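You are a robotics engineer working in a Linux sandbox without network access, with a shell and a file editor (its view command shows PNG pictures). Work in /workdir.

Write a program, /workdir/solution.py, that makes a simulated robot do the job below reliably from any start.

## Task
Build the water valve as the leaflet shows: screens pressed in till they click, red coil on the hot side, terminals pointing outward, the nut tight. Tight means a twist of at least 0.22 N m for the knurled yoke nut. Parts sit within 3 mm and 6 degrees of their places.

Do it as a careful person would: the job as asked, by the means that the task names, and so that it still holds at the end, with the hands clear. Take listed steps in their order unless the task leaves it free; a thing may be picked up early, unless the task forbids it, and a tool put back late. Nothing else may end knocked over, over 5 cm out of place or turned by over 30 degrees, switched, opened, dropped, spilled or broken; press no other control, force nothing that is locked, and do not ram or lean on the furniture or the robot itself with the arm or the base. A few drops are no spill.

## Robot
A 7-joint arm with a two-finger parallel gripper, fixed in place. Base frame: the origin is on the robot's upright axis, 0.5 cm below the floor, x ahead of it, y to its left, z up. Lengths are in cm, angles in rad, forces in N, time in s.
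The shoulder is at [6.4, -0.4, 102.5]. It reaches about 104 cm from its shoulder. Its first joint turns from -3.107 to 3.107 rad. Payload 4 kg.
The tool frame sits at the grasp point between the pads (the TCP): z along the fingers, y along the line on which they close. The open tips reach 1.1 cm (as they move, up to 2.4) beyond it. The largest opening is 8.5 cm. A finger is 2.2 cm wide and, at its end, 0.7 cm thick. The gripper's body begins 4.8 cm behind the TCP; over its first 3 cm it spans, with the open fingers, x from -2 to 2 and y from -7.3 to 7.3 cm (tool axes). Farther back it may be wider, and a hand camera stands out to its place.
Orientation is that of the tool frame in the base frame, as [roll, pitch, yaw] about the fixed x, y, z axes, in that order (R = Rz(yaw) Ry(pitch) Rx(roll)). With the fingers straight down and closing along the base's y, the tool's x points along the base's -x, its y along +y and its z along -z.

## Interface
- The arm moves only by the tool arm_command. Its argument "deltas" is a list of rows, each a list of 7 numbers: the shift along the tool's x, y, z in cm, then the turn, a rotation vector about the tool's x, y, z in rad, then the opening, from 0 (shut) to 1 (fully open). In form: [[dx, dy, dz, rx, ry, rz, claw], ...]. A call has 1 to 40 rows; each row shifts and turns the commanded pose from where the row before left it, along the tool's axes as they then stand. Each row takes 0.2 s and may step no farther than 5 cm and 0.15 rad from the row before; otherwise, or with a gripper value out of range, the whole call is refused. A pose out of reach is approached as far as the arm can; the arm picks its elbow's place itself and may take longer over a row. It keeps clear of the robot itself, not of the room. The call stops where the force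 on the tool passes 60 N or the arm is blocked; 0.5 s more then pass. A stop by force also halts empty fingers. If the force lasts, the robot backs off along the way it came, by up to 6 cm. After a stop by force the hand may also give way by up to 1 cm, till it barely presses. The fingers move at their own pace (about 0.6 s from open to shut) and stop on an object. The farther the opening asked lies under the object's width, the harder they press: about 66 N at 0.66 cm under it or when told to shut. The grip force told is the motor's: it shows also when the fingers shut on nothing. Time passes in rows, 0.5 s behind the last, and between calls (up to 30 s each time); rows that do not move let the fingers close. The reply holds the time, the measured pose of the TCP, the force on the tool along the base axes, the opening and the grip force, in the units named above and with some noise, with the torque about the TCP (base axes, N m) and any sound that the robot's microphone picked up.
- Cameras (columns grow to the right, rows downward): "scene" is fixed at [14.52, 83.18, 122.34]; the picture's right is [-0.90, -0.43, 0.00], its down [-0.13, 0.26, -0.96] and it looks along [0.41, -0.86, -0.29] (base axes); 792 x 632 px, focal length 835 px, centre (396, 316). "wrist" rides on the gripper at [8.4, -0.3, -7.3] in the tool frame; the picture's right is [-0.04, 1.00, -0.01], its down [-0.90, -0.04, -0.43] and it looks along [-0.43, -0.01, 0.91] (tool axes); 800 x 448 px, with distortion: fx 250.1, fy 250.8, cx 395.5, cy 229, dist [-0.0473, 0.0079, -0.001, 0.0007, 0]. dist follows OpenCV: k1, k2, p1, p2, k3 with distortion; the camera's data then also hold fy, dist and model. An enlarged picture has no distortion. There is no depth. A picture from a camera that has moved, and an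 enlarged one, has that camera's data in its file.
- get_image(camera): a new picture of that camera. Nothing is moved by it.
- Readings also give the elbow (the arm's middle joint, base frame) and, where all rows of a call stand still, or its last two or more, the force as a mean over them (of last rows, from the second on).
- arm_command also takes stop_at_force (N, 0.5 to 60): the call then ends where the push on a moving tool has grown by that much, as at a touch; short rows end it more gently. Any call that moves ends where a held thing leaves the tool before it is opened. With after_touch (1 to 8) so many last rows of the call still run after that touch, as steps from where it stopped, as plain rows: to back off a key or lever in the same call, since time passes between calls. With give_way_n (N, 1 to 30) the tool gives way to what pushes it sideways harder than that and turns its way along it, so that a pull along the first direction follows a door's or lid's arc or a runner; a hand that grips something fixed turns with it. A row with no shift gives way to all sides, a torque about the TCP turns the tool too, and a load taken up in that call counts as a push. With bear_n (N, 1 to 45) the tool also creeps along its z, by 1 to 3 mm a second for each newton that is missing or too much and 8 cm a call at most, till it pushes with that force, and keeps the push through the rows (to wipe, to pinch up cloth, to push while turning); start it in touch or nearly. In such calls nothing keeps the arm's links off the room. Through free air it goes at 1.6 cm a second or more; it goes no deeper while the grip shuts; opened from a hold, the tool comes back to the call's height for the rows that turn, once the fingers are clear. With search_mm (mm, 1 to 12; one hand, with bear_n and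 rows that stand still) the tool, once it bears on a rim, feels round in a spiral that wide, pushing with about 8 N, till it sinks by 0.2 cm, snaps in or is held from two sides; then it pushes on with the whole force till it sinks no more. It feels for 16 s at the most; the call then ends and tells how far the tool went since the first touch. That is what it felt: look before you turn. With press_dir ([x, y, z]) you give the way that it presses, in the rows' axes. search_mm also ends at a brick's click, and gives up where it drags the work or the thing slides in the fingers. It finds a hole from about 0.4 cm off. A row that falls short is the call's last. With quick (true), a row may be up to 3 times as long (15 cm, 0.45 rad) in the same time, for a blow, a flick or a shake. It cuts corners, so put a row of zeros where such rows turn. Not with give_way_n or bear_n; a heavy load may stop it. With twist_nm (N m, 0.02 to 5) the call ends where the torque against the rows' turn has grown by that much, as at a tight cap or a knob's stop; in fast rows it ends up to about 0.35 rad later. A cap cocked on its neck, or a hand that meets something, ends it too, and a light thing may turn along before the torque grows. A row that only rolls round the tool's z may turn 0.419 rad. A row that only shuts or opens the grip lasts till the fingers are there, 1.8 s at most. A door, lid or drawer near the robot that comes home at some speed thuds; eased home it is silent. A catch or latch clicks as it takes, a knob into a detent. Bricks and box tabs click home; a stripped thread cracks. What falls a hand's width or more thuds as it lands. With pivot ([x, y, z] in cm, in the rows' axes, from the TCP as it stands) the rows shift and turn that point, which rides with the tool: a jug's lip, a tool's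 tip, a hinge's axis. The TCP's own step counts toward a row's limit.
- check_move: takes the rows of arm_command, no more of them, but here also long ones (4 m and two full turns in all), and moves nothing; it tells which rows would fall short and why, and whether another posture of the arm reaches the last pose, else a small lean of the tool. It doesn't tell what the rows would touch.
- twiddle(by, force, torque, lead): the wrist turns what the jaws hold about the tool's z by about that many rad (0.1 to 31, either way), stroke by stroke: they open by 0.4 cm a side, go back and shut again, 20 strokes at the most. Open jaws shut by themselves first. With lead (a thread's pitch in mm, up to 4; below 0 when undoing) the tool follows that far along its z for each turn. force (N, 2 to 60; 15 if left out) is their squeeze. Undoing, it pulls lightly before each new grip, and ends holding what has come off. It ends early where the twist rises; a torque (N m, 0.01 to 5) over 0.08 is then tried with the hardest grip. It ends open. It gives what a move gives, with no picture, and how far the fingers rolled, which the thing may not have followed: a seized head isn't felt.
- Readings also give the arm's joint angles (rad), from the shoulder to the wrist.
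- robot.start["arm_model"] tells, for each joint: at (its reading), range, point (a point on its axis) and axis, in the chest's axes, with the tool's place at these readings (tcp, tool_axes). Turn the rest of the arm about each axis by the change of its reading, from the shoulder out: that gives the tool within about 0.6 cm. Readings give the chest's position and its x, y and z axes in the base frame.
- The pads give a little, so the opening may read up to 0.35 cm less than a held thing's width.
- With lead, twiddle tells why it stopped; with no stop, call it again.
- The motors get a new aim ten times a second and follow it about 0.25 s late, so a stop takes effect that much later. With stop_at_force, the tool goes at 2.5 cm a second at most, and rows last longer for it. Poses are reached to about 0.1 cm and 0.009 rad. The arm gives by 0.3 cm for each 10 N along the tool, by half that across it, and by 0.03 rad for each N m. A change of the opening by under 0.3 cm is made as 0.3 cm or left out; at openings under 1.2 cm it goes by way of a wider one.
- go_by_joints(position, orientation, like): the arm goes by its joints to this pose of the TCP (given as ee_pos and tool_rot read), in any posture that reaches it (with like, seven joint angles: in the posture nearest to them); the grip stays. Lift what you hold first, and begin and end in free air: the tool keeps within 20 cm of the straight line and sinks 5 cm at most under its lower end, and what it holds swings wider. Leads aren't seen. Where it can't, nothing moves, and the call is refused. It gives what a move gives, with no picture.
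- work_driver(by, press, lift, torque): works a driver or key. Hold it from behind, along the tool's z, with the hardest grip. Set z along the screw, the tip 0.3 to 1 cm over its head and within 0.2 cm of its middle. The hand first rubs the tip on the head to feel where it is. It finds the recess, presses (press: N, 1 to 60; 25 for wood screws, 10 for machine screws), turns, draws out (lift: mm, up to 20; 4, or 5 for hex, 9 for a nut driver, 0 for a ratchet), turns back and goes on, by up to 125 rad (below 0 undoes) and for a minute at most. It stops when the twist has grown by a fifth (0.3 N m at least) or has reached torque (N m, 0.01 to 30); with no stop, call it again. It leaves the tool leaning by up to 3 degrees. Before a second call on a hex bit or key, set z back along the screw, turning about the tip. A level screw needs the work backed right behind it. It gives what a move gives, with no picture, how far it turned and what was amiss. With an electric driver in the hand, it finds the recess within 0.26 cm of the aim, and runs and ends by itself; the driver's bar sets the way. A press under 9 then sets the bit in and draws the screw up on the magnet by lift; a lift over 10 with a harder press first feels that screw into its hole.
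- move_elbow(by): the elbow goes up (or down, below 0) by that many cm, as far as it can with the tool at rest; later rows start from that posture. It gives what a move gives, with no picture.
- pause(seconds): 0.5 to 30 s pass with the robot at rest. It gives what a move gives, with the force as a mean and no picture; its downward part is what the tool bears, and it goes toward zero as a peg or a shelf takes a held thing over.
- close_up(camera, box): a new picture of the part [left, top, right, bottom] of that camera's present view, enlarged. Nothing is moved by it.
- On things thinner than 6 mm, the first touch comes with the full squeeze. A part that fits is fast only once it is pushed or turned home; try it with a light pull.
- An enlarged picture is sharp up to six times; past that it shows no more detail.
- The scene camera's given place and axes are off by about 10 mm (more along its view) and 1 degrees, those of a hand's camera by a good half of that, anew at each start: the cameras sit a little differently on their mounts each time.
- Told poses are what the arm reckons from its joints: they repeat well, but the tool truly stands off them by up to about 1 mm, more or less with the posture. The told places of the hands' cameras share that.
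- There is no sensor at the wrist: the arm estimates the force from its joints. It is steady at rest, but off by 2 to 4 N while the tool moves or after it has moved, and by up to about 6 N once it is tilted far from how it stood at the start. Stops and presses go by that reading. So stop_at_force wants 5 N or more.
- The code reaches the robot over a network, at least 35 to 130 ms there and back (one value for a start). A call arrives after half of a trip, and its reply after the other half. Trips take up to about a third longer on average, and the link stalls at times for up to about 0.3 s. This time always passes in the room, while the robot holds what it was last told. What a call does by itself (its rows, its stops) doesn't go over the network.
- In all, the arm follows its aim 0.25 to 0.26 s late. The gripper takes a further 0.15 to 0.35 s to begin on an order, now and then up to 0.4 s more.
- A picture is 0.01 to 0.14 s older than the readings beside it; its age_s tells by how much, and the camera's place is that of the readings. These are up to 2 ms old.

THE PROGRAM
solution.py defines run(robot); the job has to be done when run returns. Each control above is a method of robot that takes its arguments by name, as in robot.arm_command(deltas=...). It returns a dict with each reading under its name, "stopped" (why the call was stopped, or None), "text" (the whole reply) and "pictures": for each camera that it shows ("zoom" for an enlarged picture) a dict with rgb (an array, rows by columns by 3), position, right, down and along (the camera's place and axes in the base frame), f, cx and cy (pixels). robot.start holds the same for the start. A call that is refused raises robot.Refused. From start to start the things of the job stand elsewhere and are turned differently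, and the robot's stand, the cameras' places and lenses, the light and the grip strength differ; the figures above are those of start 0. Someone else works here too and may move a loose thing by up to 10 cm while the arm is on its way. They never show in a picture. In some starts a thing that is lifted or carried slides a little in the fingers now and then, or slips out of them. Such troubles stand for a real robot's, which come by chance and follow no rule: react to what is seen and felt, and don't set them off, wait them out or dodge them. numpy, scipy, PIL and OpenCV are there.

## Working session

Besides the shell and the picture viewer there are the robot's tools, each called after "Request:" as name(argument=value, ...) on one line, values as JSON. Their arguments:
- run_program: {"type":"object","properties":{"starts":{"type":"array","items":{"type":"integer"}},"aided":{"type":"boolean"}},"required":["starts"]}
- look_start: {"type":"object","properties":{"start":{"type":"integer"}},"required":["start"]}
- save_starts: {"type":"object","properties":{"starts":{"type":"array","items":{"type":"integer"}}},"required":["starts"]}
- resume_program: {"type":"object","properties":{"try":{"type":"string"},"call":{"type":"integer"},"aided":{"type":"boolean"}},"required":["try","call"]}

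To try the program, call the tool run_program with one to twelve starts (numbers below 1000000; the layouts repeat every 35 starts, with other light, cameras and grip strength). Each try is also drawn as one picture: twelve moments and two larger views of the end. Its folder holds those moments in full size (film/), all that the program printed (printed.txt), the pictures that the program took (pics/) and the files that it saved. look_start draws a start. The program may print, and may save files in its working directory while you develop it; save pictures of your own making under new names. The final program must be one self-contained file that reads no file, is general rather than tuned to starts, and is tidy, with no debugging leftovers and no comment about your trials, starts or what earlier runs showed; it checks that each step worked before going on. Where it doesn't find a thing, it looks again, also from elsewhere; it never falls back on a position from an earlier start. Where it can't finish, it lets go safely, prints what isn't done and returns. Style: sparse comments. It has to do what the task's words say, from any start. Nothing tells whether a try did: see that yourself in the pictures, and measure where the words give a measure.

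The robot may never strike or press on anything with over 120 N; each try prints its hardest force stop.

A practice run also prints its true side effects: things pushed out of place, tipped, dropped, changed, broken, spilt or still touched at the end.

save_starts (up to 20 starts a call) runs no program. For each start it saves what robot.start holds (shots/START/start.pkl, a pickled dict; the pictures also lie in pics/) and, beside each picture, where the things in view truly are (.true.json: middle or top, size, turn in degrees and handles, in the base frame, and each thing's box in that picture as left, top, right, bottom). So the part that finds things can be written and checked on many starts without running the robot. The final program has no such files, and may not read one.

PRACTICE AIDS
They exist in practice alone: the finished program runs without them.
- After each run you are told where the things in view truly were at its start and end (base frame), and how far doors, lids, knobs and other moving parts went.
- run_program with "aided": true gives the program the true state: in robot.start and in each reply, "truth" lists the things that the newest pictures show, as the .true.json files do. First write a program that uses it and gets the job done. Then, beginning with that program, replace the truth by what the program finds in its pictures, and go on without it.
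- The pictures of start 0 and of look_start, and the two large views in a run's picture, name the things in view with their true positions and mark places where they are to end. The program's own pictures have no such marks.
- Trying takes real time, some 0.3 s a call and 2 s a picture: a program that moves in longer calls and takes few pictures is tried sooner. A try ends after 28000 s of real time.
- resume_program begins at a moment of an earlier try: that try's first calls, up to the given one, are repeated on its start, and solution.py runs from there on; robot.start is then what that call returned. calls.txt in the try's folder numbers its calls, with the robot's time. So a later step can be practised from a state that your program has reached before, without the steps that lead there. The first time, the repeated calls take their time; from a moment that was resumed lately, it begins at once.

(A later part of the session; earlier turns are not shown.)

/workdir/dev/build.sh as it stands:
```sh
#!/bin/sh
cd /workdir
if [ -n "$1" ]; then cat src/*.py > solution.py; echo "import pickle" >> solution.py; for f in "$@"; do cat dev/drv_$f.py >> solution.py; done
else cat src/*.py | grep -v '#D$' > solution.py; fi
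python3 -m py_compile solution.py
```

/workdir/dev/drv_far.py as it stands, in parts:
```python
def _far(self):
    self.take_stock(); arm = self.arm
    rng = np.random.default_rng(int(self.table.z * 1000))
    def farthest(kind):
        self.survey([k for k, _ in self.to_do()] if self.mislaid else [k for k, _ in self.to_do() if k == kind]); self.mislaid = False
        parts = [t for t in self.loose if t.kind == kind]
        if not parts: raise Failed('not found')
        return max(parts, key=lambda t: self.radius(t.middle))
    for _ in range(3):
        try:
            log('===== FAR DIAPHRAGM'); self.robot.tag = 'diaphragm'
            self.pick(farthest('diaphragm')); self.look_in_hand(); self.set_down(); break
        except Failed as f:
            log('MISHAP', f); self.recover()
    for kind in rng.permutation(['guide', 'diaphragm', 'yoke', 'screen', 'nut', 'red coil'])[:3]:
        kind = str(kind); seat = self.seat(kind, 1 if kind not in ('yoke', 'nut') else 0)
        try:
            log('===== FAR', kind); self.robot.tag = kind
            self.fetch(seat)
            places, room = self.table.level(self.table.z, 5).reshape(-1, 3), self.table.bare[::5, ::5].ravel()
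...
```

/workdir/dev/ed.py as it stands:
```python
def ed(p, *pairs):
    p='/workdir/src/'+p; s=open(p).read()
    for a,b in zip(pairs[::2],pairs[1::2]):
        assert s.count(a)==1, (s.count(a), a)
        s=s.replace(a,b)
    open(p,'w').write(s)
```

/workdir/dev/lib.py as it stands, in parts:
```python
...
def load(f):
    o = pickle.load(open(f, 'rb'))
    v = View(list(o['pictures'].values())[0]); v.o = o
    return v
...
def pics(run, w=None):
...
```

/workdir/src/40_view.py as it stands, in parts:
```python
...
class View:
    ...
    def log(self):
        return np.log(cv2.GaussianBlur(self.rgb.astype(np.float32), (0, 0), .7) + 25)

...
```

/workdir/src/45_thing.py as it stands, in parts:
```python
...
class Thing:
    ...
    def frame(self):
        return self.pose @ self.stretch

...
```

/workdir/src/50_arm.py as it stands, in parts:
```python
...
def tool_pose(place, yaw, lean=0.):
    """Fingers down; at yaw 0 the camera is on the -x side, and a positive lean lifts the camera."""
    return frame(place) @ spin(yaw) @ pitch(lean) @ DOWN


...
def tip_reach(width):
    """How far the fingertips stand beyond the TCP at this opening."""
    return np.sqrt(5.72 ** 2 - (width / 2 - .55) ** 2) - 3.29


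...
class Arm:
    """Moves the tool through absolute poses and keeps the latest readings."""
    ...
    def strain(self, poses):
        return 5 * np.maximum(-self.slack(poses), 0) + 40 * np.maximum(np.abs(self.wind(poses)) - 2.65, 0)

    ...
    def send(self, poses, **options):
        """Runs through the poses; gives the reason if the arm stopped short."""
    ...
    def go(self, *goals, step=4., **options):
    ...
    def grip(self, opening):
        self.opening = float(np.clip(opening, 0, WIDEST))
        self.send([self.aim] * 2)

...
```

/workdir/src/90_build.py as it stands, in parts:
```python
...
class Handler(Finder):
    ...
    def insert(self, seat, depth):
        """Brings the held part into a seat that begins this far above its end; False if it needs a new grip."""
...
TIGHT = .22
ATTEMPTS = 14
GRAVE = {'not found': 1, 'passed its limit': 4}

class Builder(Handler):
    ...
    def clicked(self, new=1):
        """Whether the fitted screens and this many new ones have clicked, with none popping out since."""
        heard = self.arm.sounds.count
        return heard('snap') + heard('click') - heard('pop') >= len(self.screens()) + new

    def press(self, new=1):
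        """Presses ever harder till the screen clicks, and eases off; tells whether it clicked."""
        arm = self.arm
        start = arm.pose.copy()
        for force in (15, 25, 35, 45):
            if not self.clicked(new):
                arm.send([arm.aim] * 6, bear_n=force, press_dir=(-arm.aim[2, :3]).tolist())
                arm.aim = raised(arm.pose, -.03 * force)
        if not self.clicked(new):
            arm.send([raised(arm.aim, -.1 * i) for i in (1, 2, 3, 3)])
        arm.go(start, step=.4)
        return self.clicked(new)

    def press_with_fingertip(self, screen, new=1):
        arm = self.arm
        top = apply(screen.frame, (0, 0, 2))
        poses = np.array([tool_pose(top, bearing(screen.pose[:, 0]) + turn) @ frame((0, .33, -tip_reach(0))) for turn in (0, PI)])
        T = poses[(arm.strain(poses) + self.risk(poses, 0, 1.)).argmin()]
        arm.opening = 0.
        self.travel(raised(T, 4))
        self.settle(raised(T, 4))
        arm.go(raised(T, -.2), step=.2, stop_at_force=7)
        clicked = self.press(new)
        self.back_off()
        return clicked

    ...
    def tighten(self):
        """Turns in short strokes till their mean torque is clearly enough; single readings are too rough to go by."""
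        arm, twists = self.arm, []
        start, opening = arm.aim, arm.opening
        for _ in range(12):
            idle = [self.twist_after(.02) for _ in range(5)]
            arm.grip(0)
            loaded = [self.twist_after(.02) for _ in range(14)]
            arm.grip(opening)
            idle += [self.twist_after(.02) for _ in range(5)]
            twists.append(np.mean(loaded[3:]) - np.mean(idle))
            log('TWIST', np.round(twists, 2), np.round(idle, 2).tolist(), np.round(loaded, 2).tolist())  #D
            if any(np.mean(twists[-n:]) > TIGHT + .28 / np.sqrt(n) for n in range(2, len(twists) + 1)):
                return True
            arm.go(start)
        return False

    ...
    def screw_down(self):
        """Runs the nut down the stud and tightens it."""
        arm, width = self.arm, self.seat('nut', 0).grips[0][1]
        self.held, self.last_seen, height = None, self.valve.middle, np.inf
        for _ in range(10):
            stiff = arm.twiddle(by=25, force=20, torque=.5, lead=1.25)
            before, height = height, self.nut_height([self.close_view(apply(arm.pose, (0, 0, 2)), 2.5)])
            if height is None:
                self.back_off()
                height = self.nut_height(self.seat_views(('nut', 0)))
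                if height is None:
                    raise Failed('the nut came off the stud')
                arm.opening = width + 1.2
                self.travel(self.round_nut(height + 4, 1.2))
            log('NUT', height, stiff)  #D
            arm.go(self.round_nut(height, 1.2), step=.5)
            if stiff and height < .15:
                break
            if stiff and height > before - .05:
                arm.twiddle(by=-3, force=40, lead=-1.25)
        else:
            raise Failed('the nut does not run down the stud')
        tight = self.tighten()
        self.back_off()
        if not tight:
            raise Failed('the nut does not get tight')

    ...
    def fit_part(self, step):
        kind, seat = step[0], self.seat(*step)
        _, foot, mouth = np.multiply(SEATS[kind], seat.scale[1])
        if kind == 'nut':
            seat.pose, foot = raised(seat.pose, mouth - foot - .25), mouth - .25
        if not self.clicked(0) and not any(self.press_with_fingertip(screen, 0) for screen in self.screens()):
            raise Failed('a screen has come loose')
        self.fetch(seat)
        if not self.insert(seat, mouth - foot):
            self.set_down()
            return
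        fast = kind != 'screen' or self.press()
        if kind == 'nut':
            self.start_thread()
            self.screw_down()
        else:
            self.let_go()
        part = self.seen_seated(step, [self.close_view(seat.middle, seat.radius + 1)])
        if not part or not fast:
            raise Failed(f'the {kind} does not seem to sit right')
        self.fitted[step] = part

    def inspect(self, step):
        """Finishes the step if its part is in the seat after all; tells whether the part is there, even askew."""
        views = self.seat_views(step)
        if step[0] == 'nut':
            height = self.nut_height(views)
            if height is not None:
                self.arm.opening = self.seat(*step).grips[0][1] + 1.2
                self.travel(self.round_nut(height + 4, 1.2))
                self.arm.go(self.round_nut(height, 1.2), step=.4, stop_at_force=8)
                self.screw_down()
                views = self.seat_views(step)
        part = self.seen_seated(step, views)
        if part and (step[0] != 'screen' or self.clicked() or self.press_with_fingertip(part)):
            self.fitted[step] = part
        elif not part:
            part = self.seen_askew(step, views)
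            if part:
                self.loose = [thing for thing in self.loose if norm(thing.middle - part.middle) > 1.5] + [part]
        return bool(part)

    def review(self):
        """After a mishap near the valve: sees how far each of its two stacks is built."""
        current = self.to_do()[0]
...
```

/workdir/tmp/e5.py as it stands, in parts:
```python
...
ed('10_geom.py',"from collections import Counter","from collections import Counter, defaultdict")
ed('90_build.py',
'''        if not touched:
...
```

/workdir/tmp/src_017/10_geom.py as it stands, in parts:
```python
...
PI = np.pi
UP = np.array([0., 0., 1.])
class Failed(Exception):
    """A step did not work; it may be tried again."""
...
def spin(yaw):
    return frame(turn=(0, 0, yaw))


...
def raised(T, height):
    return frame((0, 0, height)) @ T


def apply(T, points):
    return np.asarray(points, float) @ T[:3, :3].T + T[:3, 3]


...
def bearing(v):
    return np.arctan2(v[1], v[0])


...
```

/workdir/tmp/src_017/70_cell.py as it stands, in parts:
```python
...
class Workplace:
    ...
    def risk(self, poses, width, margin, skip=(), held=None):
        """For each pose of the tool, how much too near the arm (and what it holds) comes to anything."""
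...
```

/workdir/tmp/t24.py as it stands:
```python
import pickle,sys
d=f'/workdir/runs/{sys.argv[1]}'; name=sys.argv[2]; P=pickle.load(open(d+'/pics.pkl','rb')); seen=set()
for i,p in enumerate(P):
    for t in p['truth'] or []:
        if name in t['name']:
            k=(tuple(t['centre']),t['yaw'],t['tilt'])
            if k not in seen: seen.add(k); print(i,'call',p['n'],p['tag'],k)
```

Request:
resume_program(try="runs/026_start2126", call=167, aided=true)

```text
start 2126: the program ran to its end; ended at 288 s after 9 calls; force stops 0; side effects: inlet screen is still touched; picture: runs/027_start2126/film.png
truly, at the start (base frame, cm): diaphragm middle [70.3, 8.9, 70.3], turned 175.0 degrees; plunger middle [52.6, 21.3, 71.3], turned 167.0 degrees; plunger guide middle [38.6, 24.4, 72.3], turned 113.0 degrees; red coil middle [41.6, 32.8, 70.8], turned 60.0 degrees; diaphragm middle [48.9, 35.1, 70.3], turned -144.0 degrees; plunger middle [49.5, 18.2, 71.3], turned 82.0 degrees; plunger guide middle [46.6, 0.5, 72.3], turned 108.0 degrees; blue coil middle [38.0, -8.0, 70.8], turned -102.0 degrees; coil yoke middle [42.5, 7.7, 70.1], turned -36.0 degrees; inlet screen middle [58.0, 32.6, 70.5], turned -39.0 degrees; inlet screen middle [40.9, -27.0, 70.5], turned 68.0 degrees; knurled yoke nut middle [52.2, -11.8, 70.8], turned 28.0 degrees; plunger rack middle [51.1, 19.7, 70.2], turned -136.0 degrees
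truly, at the end (base frame, cm): diaphragm middle [70.3, 8.9, 70.3], turned 175.0 degrees; plunger middle [52.6, 21.3, 71.3], turned 167.0 degrees; plunger guide middle [38.6, 24.4, 72.3], turned 113.0 degrees; red coil middle [41.6, 32.8, 70.8], turned 60.0 degrees; diaphragm middle [48.9, 35.1, 70.3], turned -144.0 degrees; plunger middle [49.5, 18.2, 71.3], turned 82.0 degrees; plunger guide middle [46.6, 0.5, 72.3], turned 108.0 degrees; blue coil middle [38.0, -8.0, 70.8], turned -102.0 degrees; coil yoke middle [42.5, 7.7, 70.1], turned -36.0 degrees; inlet screen middle [54.5, 3.8, 74.9], turned 86.0 degrees; inlet screen middle [54.2, -2.2, 74.9], turned 87.0 degrees; knurled yoke nut middle [52.2, -11.8, 70.8], turned 28.0 degrees; plunger rack middle [51.1, 19.7, 70.2], turned -136.0 degrees; wood stain tin middle [59.0, -26.2, 75.1], turned 177.0 degrees; valve leaflet middle [85.5, -1.8, 82.0], turned -95.0 degrees
touch [ 0.   -0.04  0.04] [0.1 0.1 4.6]
15 [ 0.04 -0.05  0.01] [-1.8  0.5 15.5] 
20 [ 0.07 -0.03 -0.  ] [-3.1  0.6 19.7] 
25 [ 0.08 -0.03 -0.01] [-4.8  0.7 25.2] 
30 [ 0.14 -0.03 -0.04] [-4.5 -0.1 28.5] 
35 [ 0.17 -0.05 -0.08] [-6.1 -0.4 33.9] 
40 [ 0.09 -0.05 -0.13] [-7.7 -0.7 39.8] heard: snap
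```

```bash
cd /workdir && sed -i "1s/.*/MODE = 'cross'; K = .03/" dev/drv_press.py && dev/build.sh press
```

```text
(no output)
```

Request:
resume_program(try="runs/026_start2126", call=167, aided=true)

```text
start 2126: the program ran to its end; ended at 292 s after 14 calls; force stops 0; side effects: inlet screen is still touched; picture: runs/028_start2126/film.png
truly, at the start (base frame, cm): diaphragm middle [70.3, 8.9, 70.3], turned 175.0 degrees; plunger middle [52.6, 21.3, 71.3], turned 167.0 degrees; plunger guide middle [38.6, 24.4, 72.3], turned 113.0 degrees; red coil middle [41.6, 32.8, 70.8], turned 60.0 degrees; diaphragm middle [48.9, 35.1, 70.3], turned -144.0 degrees; plunger middle [49.5, 18.2, 71.3], turned 82.0 degrees; plunger guide middle [46.6, 0.5, 72.3], turned 108.0 degrees; blue coil middle [38.0, -8.0, 70.8], turned -102.0 degrees; coil yoke middle [42.5, 7.7, 70.1], turned -36.0 degrees; inlet screen middle [58.0, 32.6, 70.5], turned -39.0 degrees; inlet screen middle [40.9, -27.0, 70.5], turned 68.0 degrees; knurled yoke nut middle [52.2, -11.8, 70.8], turned 28.0 degrees; plunger rack middle [51.1, 19.7, 70.2], turned -136.0 degrees
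truly, at the end (base frame, cm): diaphragm middle [70.3, 8.9, 70.3], turned 175.0 degrees; plunger middle [52.6, 21.3, 71.3], turned 167.0 degrees; plunger guide middle [38.6, 24.4, 72.3], turned 113.0 degrees; red coil middle [41.6, 32.8, 70.8], turned 60.0 degrees; diaphragm middle [48.9, 35.1, 70.3], turned -144.0 degrees; plunger middle [49.5, 18.2, 71.3], turned 82.0 degrees; plunger guide middle [46.6, 0.5, 72.3], turned 108.0 degrees; blue coil middle [38.0, -8.0, 70.8], turned -102.0 degrees; coil yoke middle [42.5, 7.7, 70.1], turned -36.0 degrees; inlet screen middle [54.5, 3.8, 74.9], turned 86.0 degrees; inlet screen middle [54.2, -2.2, 74.9], turned 87.0 degrees; knurled yoke nut middle [52.2, -11.8, 70.8], turned 28.0 degrees; plunger rack middle [51.1, 19.7, 70.2], turned -136.0 degrees; wood stain tin middle [59.0, -26.2, 75.1], turned 177.0 degrees; valve leaflet middle [85.5, -1.8, 82.0], turned -95.0 degrees
touch [ 0.   -0.04  0.04] [0.1 0.1 4.6]
15 [ 0.04 -0.05  0.01] [-1.8  0.5 15.5] 
   comp [ 0.04 -0.03  0.01] [-1.8 -0.5 15.6] 
20 [ 0.04 -0.02 -0.  ] [-1.7 -0.2 19.1] 
   comp [ 0.04 -0.02 -0.  ] [-1.7 -0.3 19. ] 
25 [ 0.05 -0.03 -0.01] [-3.3 -0.1 24.8] 
   comp [ 0.03 -0.03 -0.01] [-2.   0.1 24.2] 
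30 [ 0.08 -0.03 -0.03] [-3.8  0.4 30. ] 
   comp [ 0.05 -0.03 -0.02] [-2.7  0.2 29.3] 
35 [ 0.13 -0.05 -0.07] [-3.4 -0.7 34.4] 
   comp [ 0.11 -0.08 -0.07] [-2.1 -0.6 34.2] 
40 [ 0.03 -0.05 -0.13] [-3.5 -0.7 40.2] heard: snap
```

```bash
cd /workdir && python3 - <<'E'
import sys; sys.path.insert(0,'dev')
from ed import ed
ed('90_build.py',
'''        if not self.clicked(new):
            arm.send([raised(arm.aim, -.1 * i) for i in (1, 2, 3, 3)])
''','''        for _ in range(3):
            if not self.clicked(new) and norm(arm.force) < 54:
                arm.send([raised(arm.aim, -.22)] * 3)
''',
'''    def press_with_fingertip(self, screen, new=1):
        arm = self.arm
        top = apply(screen.frame, (0, 0, 2))
        poses = np.array([tool_pose(top, bearing(screen.pose[:, 0]) + turn) @ frame((0, .33, -tip_reach(0))) for turn in (0, PI)])
        T = poses[(arm.strain(poses) + self.risk(poses, 0, 1.)).argmin()]
''','''    def press_with_fingertips(self, screen, new=1):
        """Presses with the shut fingers set across the screen's tab, which cannot slide on it as the pads may."""
        arm = self.arm
        top, turns = apply(screen.frame, (0, 0, 2)), np.arange(16) * PI / 8
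        poses = np.array([tool_pose(top + tip_reach(0) * UP, bearing(screen.pose[:, 0]) + turn) for turn in turns])
        T = poses[(arm.strain(poses) + 3 * self.risk(poses, 0, .3) + 3 * np.cos(turns) ** 2).argmin()]
''',
'''any(self.press_with_fingertip(screen, 0)''','''any(self.press_with_fingertips(screen, 0)''',
'''        if part and (step[0] != 'screen' or self.clicked() or self.press_with_fingertip(part)):
            self.fitted[step] = part
        elif not part:
''','''        if part:
            if step[0] == 'screen' and not self.clicked() and not self.press_with_fingertips(part):
                raise Failed('the screen does not click')
            self.fitted[step] = part
        else:
''',
"""GRAVE = {'not found': 1, 'passed its limit': 4}""","""GRAVE = {'not found': 1, 'not click': 2, 'passed its limit': 4}""")
E
grep -n "press_with_fingertip" src/*.py; grep -n "^TWIST" runs/026_start2126/log.txt | sed 's/TWIST \[[^]]*\]//' | cut -c1-200;  python3 tmp/t24.py 026_start2126 "knurled yoke nut" | tail -5; for s in 2100 2113 2114 2118 2120 2124; do python3 tmp/t24.py 026_start$s "knurled yoke nut" | tail -2 | tr '\n' ' '; grep ^TWIST runs/026_start$s/log.txt | tail -1 | cut -d] -f1; done
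```

```text
src/90_build.py:314:    def press_with_fingertips(self, screen, new=1):
src/90_build.py:416:        if not self.clicked(0) and not any(self.press_with_fingertips(screen, 0) for screen in self.screens()):
src/90_build.py:446:            if step[0] == 'screen' and not self.clicked() and not self.press_with_fingertips(part):
1499: [0.05, 0.08, 0.04, 0.11, 0.05, 0.01, 0.03, 0.07, 0.12, 0.13] [0.34, 0.43, 0.44, 0.39, 0.4, 0.31, 0.57, 0.56, 0.43, 0.49, 0.35, 0.28, 0.43, 0.35]
1527: [0.09, 0.1, 0.08, 0.16, 0.17, 0.1, 0.07, 0.05, 0.06, 0.03] [0.28, 0.29, 0.15, 0.29, 0.24, 0.37, 0.45, 0.42, 0.48, 0.41, 0.68, 0.52, 0.46, 0.44]
1555: [0.05, 0.1, 0.05, 0.04, 0.1, 0.07, 0.07, 0.01, 0.06, 0.07] [0.26, 0.3, 0.38, 0.31, 0.17, 0.17, 0.13, 0.24, 0.2, 0.28, 0.28, 0.27, 0.27, 0.55]
1583: [0.11, 0.13, 0.18, 0.19, 0.15, 0.11, 0.16, 0.07, 0.12, 0.12] [0.37, 0.29, 0.29, 0.25, 0.22, 0.27, 0.36, 0.32, 0.34, 0.34, 0.35, 0.4, 0.46, 0.6]
1611: [0.16, 0.18, 0.11, 0.09, 0.12, 0.06, 0.05, 0.05, -0.05, -0.04] [0.35, 0.32, 0.24, 0.3, 0.4, 0.43, 0.27, 0.24, 0.17, 0.19, 0.24, 0.36, 0.24, 0.43]
1639: [0.0, 0.0, 0.09, 0.07, 0.01, 0.15, 0.16, 0.17, 0.13, 0.1] [0.33, 0.26, 0.22, 0.33, 0.31, 0.37, 0.2, 0.23, 0.21, 0.12, 0.1, 0.16, 0.33, 0.41]
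1667: [0.03, -0.01, -0.03, -0.03, -0.1, 0.01, -0.05, 0.02, -0.03, -0.02] [0.2, 0.2, 0.21, 0.26, 0.15, 0.13, 0.12, 0.16, 0.07, 0.05, -0.06, 0.0, 0.13, 0.2]
1695: [0.05, 0.11, 0.08, 0.1, 0.16, 0.12, 0.13, 0.17, 0.16, 0.16] [0.55, 0.4, 0.37, 0.35, 0.45, 0.45, 0.36, 0.39, 0.24, 0.17, 0.26, 0.26, 0.26, 0.25]
1723: [0.09, 0.07, 0.05, 0.0, 0.0, 0.15, 0.1, 0.12, 0.17, 0.14] [0.22, 0.34, 0.29, 0.28, 0.28, 0.3, 0.36, 0.27, 0.26, 0.2, 0.25, 0.26, 0.25, 0.33]
1751: [0.14, 0.15, 0.19, 0.13, 0.05, 0.16, 0.12, 0.15, 0.21, 0.19] [0.46, 0.47, 0.46, 0.41, 0.52, 0.47, 0.41, 0.4, 0.43, 0.4, 0.3, 0.38, 0.3, 0.36]
1779: [0.03, 0.0, 0.0, 0.05, 0.13, 0.11, 0.09, 0.07, 0.09, 0.18] [0.49, 0.43, 0.66, 0.53, 0.52, 0.54, 0.51, 0.62, 0.56, 0.58, 0.52, 0.46, 0.6, 0.55]
1807: [0.11, 0.04, 0.04, 0.0, 0.03, 0.07, 0.06, 0.1, 0.07, 0.11] [0.18, 0.29, 0.43, 0.41, 0.57, 0.47, 0.57, 0.58, 0.52, 0.53, 0.46, 0.58, 0.5, 0.47]
0 call 3  ((52.2, -11.8, 70.8), 28.0, 0)
105 call 369 nut ((63.4, -0.2, 92.1), 176.0, 0) 106 call 452 nut ((63.4, -0.2, 92.1), 142.0, 0) TWIST [0.47 0.32 0.41
106 call 384 nut ((71.5, 3.4, 82.9), 44.0, 0) 107 call 548 nut ((71.5, 3.4, 82.9), -3.0, 0) TWIST [0.29 0.21 0.42 0.35 0.29 0.4 
105 call 352 nut ((59.1, -0.9, 85.1), 49.0, 0) 106 call 462 nut ((59.1, -0.9, 85.1), 2.0, 0) TWIST [0.36 0.3  0.23 0.56
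106 call 359 nut ((66.4, 8.7, 75.2), -48.0, 0) 107 call 496 nut ((66.3, 8.7, 75.2), -101.0, 0) TWIST [0.41 0.3  0.38 0.22 0.51
121 call 401 nut ((63.4, 3.5, 76.4), -47.0, 0) 122 call 565 nut ((63.4, 3.5, 76.4), -118.0, 0) TWIST [0.27 0.32 0.33 0.18 0.51 0.41
106 call 380 nut ((66.4, 21.5, 90.3), 114.0, 0) 107 call 463 nut ((66.4, 21.5, 90.3), 87.0, 0) TWIST [0.12 0.38 0.5 
```

```bash
cd /workdir && sed -n 1640,1667p runs/026_start2126/log.txt | cut -c1-125; python3 - <<'E'
import pickle
P=pickle.load(open('/workdir/runs/026_start2126/pics.pkl','rb'))
for p in P[-5:]: print(p['n'],[(t['centre'],t['yaw']) for t in p['truth'] if 'nut' in t['name']])
E
```

```text
# 1120 arm_com 5  2389.3 [59.47, 0.55, 81.43] F [1.0, -0.4, 2.9] Tz 0.01 w 4.07 0.1 q7 0.962 el 132 stops so far: 1, the hard
# 1121 arm_com 2  2390.3 [59.48, 0.55, 81.45] F [1.4, -0.4, 3.4] Tz 0.03 w 4.07 0.0 q7 0.948 el 132 stops so far: 1, the hard
# 1122 arm_com 2  2391.2 [59.48, 0.56, 81.46] F [2.3, 0.2, 1.3] Tz -0.01 w 4.07 0.1 q7 0.927 el 132 stops so far: 1, the hard
# 1123 arm_com 2  2392.2 [59.47, 0.57, 81.44] F [2.3, 1.1, 1.4] Tz -0.03 w 4.07 0.0 q7 0.913 el 132 stops so far: 1, the hard
# 1124 arm_com 2  2393.2 [59.48, 0.57, 81.46] F [1.2, 0.0, 1.6] Tz -0.03 w 4.07 0.1 q7 0.899 el 132 stops so far: 1, the hard
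# 1125 arm_com 2  2394.2 [59.47, 0.6, 81.46] F [0.5, -0.5, 1.0] Tz -0.1 w 4.07 0.1 q7 0.881 el 132 stops so far: 1, the harde
# 1126 arm_com 2  2395.7 [59.48, 0.58, 81.47] F [0.4, -0.5, 2.0] Tz -0.01 w 2.77 42.7 q7 0.881 el 132 stops so far: 1, the ha
# 1127 arm_com 2  2396.7 [59.48, 0.59, 81.47] F [0.7, -0.3, 1.1] Tz 0.2 w 2.77 42.4 q7 0.873 el 132 stops so far: 1, the hard
# 1128 arm_com 2  2397.7 [59.48, 0.58, 81.47] F [1.3, -0.9, 0.0] Tz 0.2 w 2.77 42.6 q7 0.857 el 132 stops so far: 1, the hard
# 1129 arm_com 2  2398.7 [59.49, 0.59, 81.47] F [0.8, -0.8, -0.3] Tz 0.21 w 2.77 42.9 q7 0.84 el 132 stops so far: 1, the har
# 1130 arm_com 2  2399.6 [59.5, 0.6, 81.47] F [0.0, 1.1, 0.8] Tz 0.26 w 2.77 42.4 q7 0.824 el 132 stops so far: 1, the hardes
# 1131 arm_com 2  2400.6 [59.49, 0.58, 81.47] F [3.6, 0.2, 0.9] Tz 0.15 w 2.77 42.9 q7 0.806 el 132 stops so far: 1, the hard
# 1132 arm_com 2  2401.6 [59.48, 0.57, 81.46] F [3.0, 0.4, 0.9] Tz 0.13 w 2.77 42.6 q7 0.791 el 132 stops so far: 1, the hard
# 1133 arm_com 2  2402.6 [59.48, 0.57, 81.46] F [2.1, 0.1, 2.3] Tz 0.12 w 2.77 42.6 q7 0.773 el 132 stops so far: 1, the hard
# 1134 arm_com 2  2403.5 [59.48, 0.56, 81.46] F [1.4, -0.6, 1.9] Tz 0.16 w 2.77 42.7 q7 0.759 el 132 stops so far: 1, the har
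# 1135 arm_com 2  2404.5 [59.47, 0.55, 81.46] F [0.4, -1.8, 3.7] Tz 0.07 w 2.77 42.4 q7 0.74 el 132 stops so far: 1, the hard
# 1136 arm_com 2  2405.5 [59.48, 0.56, 81.46] F [0.5, -0.8, 2.4] Tz 0.05 w 2.74 42.9 q7 0.723 el 132 stops so far: 1, the har
# 1137 arm_com 2  2406.5 [59.49, 0.57, 81.46] F [0.0, -1.5, 2.3] Tz -0.06 w 2.74 42.9 q7 0.71 el 132 stops so far: 1, the har
# 1138 arm_com 2  2407.5 [59.49, 0.56, 81.46] F [-1.2, -0.8, 1.8] Tz 0.0 w 2.74 42.8 q7 0.689 el 132 stops so far: 1, the har
# 1139 arm_com 2  2408.4 [59.49, 0.56, 81.46] F [-1.0, -0.9, 3.1] Tz 0.13 w 2.74 42.8 q7 0.677 el 132 stops so far: 1, the ha
# 1140 arm_com 2  2409.4 [59.5, 0.57, 81.46] F [0.2, -0.1, 1.9] Tz 0.2 w 2.74 43.0 q7 0.661 el 132 stops so far: 1, the harde
# 1141 arm_com 2  2410.8 [59.5, 0.56, 81.46] F [0.0, -0.1, 1.8] Tz -0.02 w 4.07 0.0 q7 0.654 el 132 stops so far: 1, the hard
# 1142 arm_com 2  2411.8 [59.5, 0.57, 81.46] F [0.9, -0.4, 1.8] Tz 0.01 w 4.07 0.0 q7 0.639 el 132 stops so far: 1, the harde
# 1143 arm_com 2  2412.7 [59.45, 0.55, 81.46] F [0.5, -1.1, 2.7] Tz -0.05 w 4.07 0.2 q7 0.623 el 132 stops so far: 1, the har
# 1144 arm_com 2  2413.7 [59.44, 0.55, 81.44] F [2.2, -1.3, 1.8] Tz 0.02 w 4.07 0.1 q7 0.609 el 132 stops so far: 1, the hard
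# 1145 arm_com 2  2414.7 [59.44, 0.54, 81.45] F [2.4, -1.4, 2.1] Tz -0.03 w 4.07 0.0 q7 0.59 el 132 stops so far: 1, the hard
# 1146 arm_com 2  2415.7 [59.45, 0.54, 81.46] F [2.9, -1.2, 1.6] Tz -0.02 w 4.07 0.1 q7 0.576 el 132 stops so far: 1, the har
TWIST [0.35 0.34 0.2  0.22 0.22 0.16 0.13] [0.03, -0.01, -0.03, -0.03, -0.1, 0.01, -0.05, 0.02, -0.03, -0.02] [0.2, 0.2, 0.21
945 []
951 []
954 []
957 []
1283 []
```

```bash
cd /workdir && grep -n "^NUT" -A2 runs/026_start2126/log.txt | tail -3 | cut -c1-140; grep -n "^NUT" -A2 runs/026_start2113/log.txt | tail -3 | cut -c1-140; cat > dev/drv_twist.py <<'E'
PLAN = [1] * 22 + [-1] * 24
def run(robot):
    robot.start.setdefault('arm_model', {'point': [[6.0, 0.0, -12.84], [6.18, -0.51, 0.0], [14.59, 1.82, 19.15], [22.41, 5.25, 38.39], [37.74, 18.58, 33.7], [45.72, 25.12, 31.27], [45.71, 25.14, 14.52]], 'tcp': [45.72, 25.15, 0.32]})
    arm = Arm(robot)
    def tw(turn):
        arm.send([arm.aim @ spin(turn)] * 2)
        return arm.reply['torque'][2]
    start, opening = arm.aim, arm.opening
    for way in PLAN:
        idle = [tw(.02 * way) for _ in range(3)]
        arm.grip(0)
        loaded = [tw(.028 * way) for _ in range(10)]
        arm.grip(opening)
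        idle += [tw(.02 * way) for _ in range(3)]
        arm.go(start)
        truth = robot.get_image(camera='scene')['truth']
        t = [(t['centre'][2], t['yaw']) for t in truth if 'nut' in t['name'] or 'yoke' in t['name']]
        print(way, round(np.mean(loaded[2:]) - np.mean(idle), 2), round(np.mean(idle), 2), t, arm.sounds)
E
dev/build.sh twist
```

```text
1471:NUT 0.06121301941334423 the twist at the wrist rose to the torque asked for
1472-# 958 arm_com 17  2222.5 [59.39, 0.61, 81.46] F [0.1, -0.8, -0.1] Tz 0.11 w 4.07 0.2 q7 0.963 el 132 stops so far: 1, the hardest at 60
1473-# 959 arm_com 2  2223.5 [59.39, 0.61, 81.46] F [-0.1, -1.0, 0.8] Tz 0.05 w 4.07 0.1 q7 0.948 el 132 stops so far: 1, the hardest at 60 
549:NUT 0.051463647376706945 the twist at the wrist rose to the torque asked for
550-# 385 arm_com 23  816.7 [71.58, 3.42, 85.47] F [-1.3, -0.3, 2.4] Tz 0.07 w 3.9 0.1 q7 1.094 el 125
551-# 386 arm_com 2  817.6 [71.57, 3.44, 85.48] F [-1.0, -0.5, 2.2] Tz 0.14 w 3.9 0.1 q7 1.072 el 125
```

Request:
resume_program(try="runs/026_start2126", call=958, aided=true)

```text
start 2126: the program ran to its end; ended at 3143 s after 920 calls; force stops 1, the hardest at 60 N; side effects: the hand isn't clear of coil yoke; yoke nut was turned back after it was tightened; picture: runs/029_start2126/film.png
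truly, at the start (base frame, cm): diaphragm middle [70.3, 8.9, 70.3], turned 175.0 degrees; plunger middle [52.6, 21.3, 71.3], turned 167.0 degrees; plunger guide middle [38.6, 24.4, 72.3], turned 113.0 degrees; red coil middle [41.6, 32.8, 70.8], turned 60.0 degrees; diaphragm middle [48.9, 35.1, 70.3], turned -144.0 degrees; plunger middle [49.5, 18.2, 71.3], turned 82.0 degrees; plunger guide middle [46.6, 0.5, 72.3], turned 108.0 degrees; blue coil middle [38.0, -8.0, 70.8], turned -102.0 degrees; coil yoke middle [42.5, 7.7, 70.1], turned -36.0 degrees; inlet screen middle [58.0, 32.6, 70.5], turned -39.0 degrees; inlet screen middle [40.9, -27.0, 70.5], turned 68.0 degrees; knurled yoke nut middle [52.2, -11.8, 70.8], turned 28.0 degrees; plunger rack middle [51.1, 19.7, 70.2], turned -136.0 degrees
truly, at the end (base frame, cm): plunger guide middle [59.3, -2.4, 75.6], turned -12.0 degrees; red coil middle [59.7, 4.2, 76.0], turned 86.0 degrees; plunger guide middle [59.6, 3.5, 75.6], turned -166.0 degrees; blue coil middle [59.3, -3.2, 76.0], turned -94.0 degrees; coil yoke middle [59.5, 0.5, 77.9], turned 86.0 degrees; inlet screen middle [54.5, 3.8, 74.9], turned 86.0 degrees; inlet screen middle [54.1, -2.2, 74.9], turned 88.0 degrees; knurled yoke nut middle [59.5, 0.5, 78.8], turned -163.0 degrees; plunger rack middle [51.1, 19.7, 70.2], turned -136.0 degrees; valve leaflet middle [85.5, -1.8, 82.0], turned -95.0 degrees; wood stain tin middle [59.0, -26.2, 75.1], turned 177.0 degrees
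1 0.37 0.04 [] 
1 0.27 0.09 [] 
1 0.21 0.03 [] 
1 0.23 0.09 [] 
1 0.2 0.06 [] 
1 0.13 0.07 [] 
1 0.12 0.08 [] 
1 0.22 -0.01 [] 
1 0.18 -0.0 [] 
1 0.23 0.12 [] 
1 0.29 0.09 [] 
1 0.37 0.1 [] 
1 0.39 0.16 [] 
1 0.51 0.08 [] 
1 0.42 0.15 [] 
1 0.31 0.05 [] 
1 0.2 0.07 [] 
1 0.26 0.1 [] 
1 0.22 0.12 [] 
1 0.09 0.1 [] 
1 0.16 0.06 [] 
1 0.16 0.05 [] 
-1 -0.29 0.07 [] 
-1 -0.11 0.04 [] 
-1 -0.17 0.08 [] 
-1 -0.17 0.1 [] 
-1 -0.17 0.11 [] 
-1 -0.18 0.07 [] 
-1 -0.38 -0.0 [] 
-1 -0.37 0.03 [] 
-1 -0.2 0.06 [] 
-1 -0.17 -0.02 [] 
-1 -0.16 -0.0 [] 
-1 -0.06 0.05 [] 
-1 -0.12 -0.03 [] 
-1 -0.28 0.05 [] 
-1 -0.21 0.06 [] 
-1 -0.2 0.05 [] 
-1 -0.29 0.08 [] 
-1 -0.14 -0.03 [] 
-1 -0.07 0.01 [] 
-1 -0.12 0.07 [] 
-1 0.05 -0.02 [] 
-1 -0.08 0.09 [] 
-1 -0.0 0.04 [] 
-1 -0.02 0.06 []
```

Request:
resume_program(try="runs/026_start2113", call=385, aided=true)

```text
start 2113: the program ran to its end; ended at 1719 s after 920 calls; force stops 0; side effects: the hand isn't clear of coil yoke; yoke nut was turned back after it was tightened; picture: runs/030_start2113/film.png
truly, at the start (base frame, cm): diaphragm middle [56.7, 22.8, 74.6], turned -124.0 degrees; plunger middle [67.7, 20.9, 75.5], turned 40.0 degrees; plunger guide middle [82.4, 17.2, 76.5], turned 144.0 degrees; red coil middle [48.6, -24.2, 75.0], turned 60.0 degrees; diaphragm middle [51.0, 24.7, 74.6], turned 145.0 degrees; plunger middle [66.6, 16.9, 75.5], turned 154.0 degrees; plunger guide middle [73.6, -8.6, 76.5], turned 70.0 degrees; blue coil middle [50.7, -8.4, 75.0], turned 91.0 degrees; coil yoke middle [81.1, -23.3, 74.3], turned 93.0 degrees; inlet screen middle [60.1, -0.9, 74.7], turned 168.0 degrees; inlet screen middle [76.1, 27.1, 74.7], turned -149.0 degrees; knurled yoke nut middle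 [82.3, 9.8, 75.0], turned 68.0 degrees; plunger rack middle [67.1, 18.9, 74.5], turned -105.0 degrees
truly, at the end (base frame, cm): plunger guide middle [71.3, 0.5, 79.7], turned 34.0 degrees; red coil middle [71.8, 7.0, 80.2], turned 85.0 degrees; plunger guide middle [71.7, 6.3, 79.7], turned 154.0 degrees; blue coil middle [71.2, -0.2, 80.2], turned -95.0 degrees; coil yoke middle [71.4, 3.4, 82.0], turned -95.0 degrees; inlet screen middle [66.8, 6.6, 79.1], turned -95.0 degrees; inlet screen middle [66.3, 0.9, 79.1], turned 86.0 degrees; knurled yoke nut middle [71.5, 3.4, 83.0], turned -157.0 degrees; plunger rack middle [67.1, 18.9, 74.5], turned -105.0 degrees; valve leaflet middle [95.6, 12.6, 86.9], turned -92.0 degrees
1 0.35 0.12 [(82.0, -94.0), (82.9, 37.0)] 
1 0.32 0.14 [(82.0, -94.0), (82.9, 28.0)] 
1 0.52 0.09 [(82.0, -94.0), (82.9, 13.0)] 
1 0.32 0.12 [(82.0, -94.0), (82.9, 9.0)] 
1 0.22 0.14 [(82.0, -94.0), (82.9, 5.0)] 
1 0.35 0.17 [(82.0, -94.0), (82.9, -1.0)] 
1 0.65 0.16 [(82.0, -93.0), (82.9, -14.0)] 
1 0.38 0.14 [(82.0, -93.0), (82.9, -19.0)] 
1 0.33 0.2 [(82.0, -93.0), (82.9, -22.0)] 
1 0.26 0.19 [(82.0, -94.0), (82.9, -24.0)] 
1 0.34 0.21 [(82.0, -94.0), (82.9, -29.0)] 
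1 0.51 0.23 [(82.0, -94.0), (82.9, -36.0)] 
1 0.71 0.22 [(82.0, -94.0), (82.9, -45.0)] 
1 0.45 0.17 [(82.0, -94.0), (82.9, -48.0)] 
1 0.33 0.19 [(82.0, -94.0), (82.9, -50.0)] 
1 0.32 0.18 [(82.0, -94.0), (82.9, -52.0)] 
1 0.28 0.2 [(82.0, -94.0), (82.9, -53.0)] 
1 0.36 0.15 [(82.0, -94.0), (82.9, -55.0)] 
1 0.43 0.09 [(82.0, -94.0), (82.9, -58.0)] 
1 0.49 0.17 [(82.0, -94.0), (82.9, -61.0)] 
1 0.7 0.1 [(82.0, -95.0), (82.9, -67.0)] 
1 0.8 0.19 [(82.0, -95.0), (82.9, -71.0)] 
-1 -0.47 0.19 [(82.0, -94.0), (82.9, -65.0)] 
-1 -0.64 0.13 [(82.0, -94.0), (82.9, -56.0)] 
-1 -0.62 0.18 [(82.0, -94.0), (82.9, -48.0)] 
-1 -0.28 0.15 [(82.0, -94.0), (82.9, -44.0)] 
-1 -0.34 0.21 [(82.0, -94.0), (82.9, -39.0)] 
-1 -0.45 0.21 [(82.0, -94.0), (82.9, -31.0)] 
-1 -0.56 0.19 [(82.0, -94.0), (82.9, -18.0)] 
-1 -0.29 0.19 [(82.0, -94.0), (82.9, -14.0)] 
-1 -0.36 0.18 [(82.0, -94.0), (82.9, -7.0)] 
-1 -0.44 0.21 [(82.0, -95.0), (82.9, 6.0)] 
-1 -0.34 0.19 [(82.0, -95.0), (82.9, 15.0)] 
-1 -0.29 0.19 [(82.0, -95.0), (82.9, 26.0)] 
-1 -0.33 0.19 [(82.0, -95.0), (82.9, 42.0)] 
-1 -0.08 0.13 [(82.0, -95.0), (82.9, 49.0)] 
-1 -0.23 0.21 [(82.0, -95.0), (82.9, 64.0)] 
-1 -0.12 0.17 [(82.0, -95.0), (82.9, 77.0)] 
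-1 -0.12 0.2 [(82.0, -95.0), (82.9, 93.0)] 
-1 -0.09 0.23 [(82.0, -95.0), (82.9, 109.0)] 
-1 -0.05 0.21 [(82.0, -95.0), (83.0, 124.0)] 
-1 -0.02 0.22 [(82.0, -95.0), (83.0, 140.0)] 
-1 -0.04 0.19 [(82.0, -95.0), (83.0, 156.0)] 
-1 -0.01 0.22 [(82.0, -95.0), (83.0, 171.0)] 
-1 -0.02 0.24 [(82.0, -95.0), (83.0, -173.0)] 
-1 0.0 0.2 [(82.0, -95.0), (83.0, -157.0)]
```

```bash
cd /workdir
python3 - <<'E'
import glob,re
out=[]
for f in sorted(glob.glob('/workdir/runs/0[12]*_start*/log.txt')):
    L=[l.split() for l in open(f) if l.startswith('NUT')]
    s=[round(float(l[1]),2) for l in L if len(l)>3]
    if s: out.append((f.split('/')[3].replace('_start','/'),*s))
print(*[' '.join(map(str,o)) for o in out],sep=' | ')
E
```

```text
012/30 0.04 | 014/0 0.02 | 014/1 0.1 | 014/2 0.02 | 014/3 0.05 0.06 0.03 | 014/4 0.05 0.12 0.04 | 014/5 0.12 | 014/6 0.13 | 014/7 0.06 | 014/8 0.02 | 014/9 0.07 | 015/15 0.05 | 015/16 -0.02 | 015/19 0.1 | 015/20 0.08 | 015/26 0.02 | 015/27 0.05 | 015/29 0.08 | 015/34 0.13 | 016/10 0.1 | 016/12 0.05 | 016/18 0.01 | 016/21 0.08 | 016/23 -0.07 | 016/39 0.06 | 017/17 0.08 | 017/24 0.06 | 017/32 0.08 | 017/33 0.02 | 017/35 0.07 | 017/36 0.07 | 017/38 -0.02 | 018/14 -0.03 | 018/19 0.08 | 018/20 0.04 | 018/25 0.1 | 018/26 0.05 | 018/27 0.11 | 018/29 0.04 | 018/35 0.09 | 018/37 0.07 | 019/1052 0.07 | 019/1054 0.07 | 019/1057 0.05 | 019/1066 0.08 | 019/1072 0.07 | 019/1078 0.06 | 019/1079 0.08 | 019/1084 0.07 | 023/1062 0.06 | 026/2100 0.04 | 026/2105 0.11 | 026/2106 0.05 | 026/2110 0.06 | 026/2113 0.05 | 026/2114 0.04 | 026/2118 0.04 | 026/2120 0.03 | 026/2124 0.05 | 026/2126 0.06
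```

```bash
cd /workdir && python3 - <<'E'
import sys; sys.path.insert(0,'dev')
from ed import ed
ed('90_build.py',
'''        """Turns in short strokes till their mean torque is clearly enough; single readings are too rough to go by."""
        arm, twists = self.arm, []
        start, opening = arm.aim, arm.opening
        for _ in range(12):
''','''        """Turns in short strokes, each with a new hold on the knurl, till the firmest ones are clearly enough."""
        arm, twists = self.arm, []
        start, opening = arm.aim, arm.opening
        for stroke in range(12):
            arm.go(start @ spin(-.15 * stroke % (PI / 6)))
''',
'''            if any(np.mean(twists[-n:]) > TIGHT + .28 / np.sqrt(n) for n in range(2, len(twists) + 1)):
                return True
            arm.go(start)
''','''            if any(np.mean(sorted(twists)[-n:]) > TIGHT + .28 / np.sqrt(n) for n in range(2, stroke + 2)):
                return True
''',
"if stiff and height < .15:","if stiff and height < .3:")
E
dev/build.sh log main; python3 -c "print([2205+k for k in (3,9,11,15,17,19,21,23,25,27)], 2205%35)"
```

```text
[2208, 2214, 2216, 2220, 2222, 2224, 2226, 2228, 2230, 2232] 0
```

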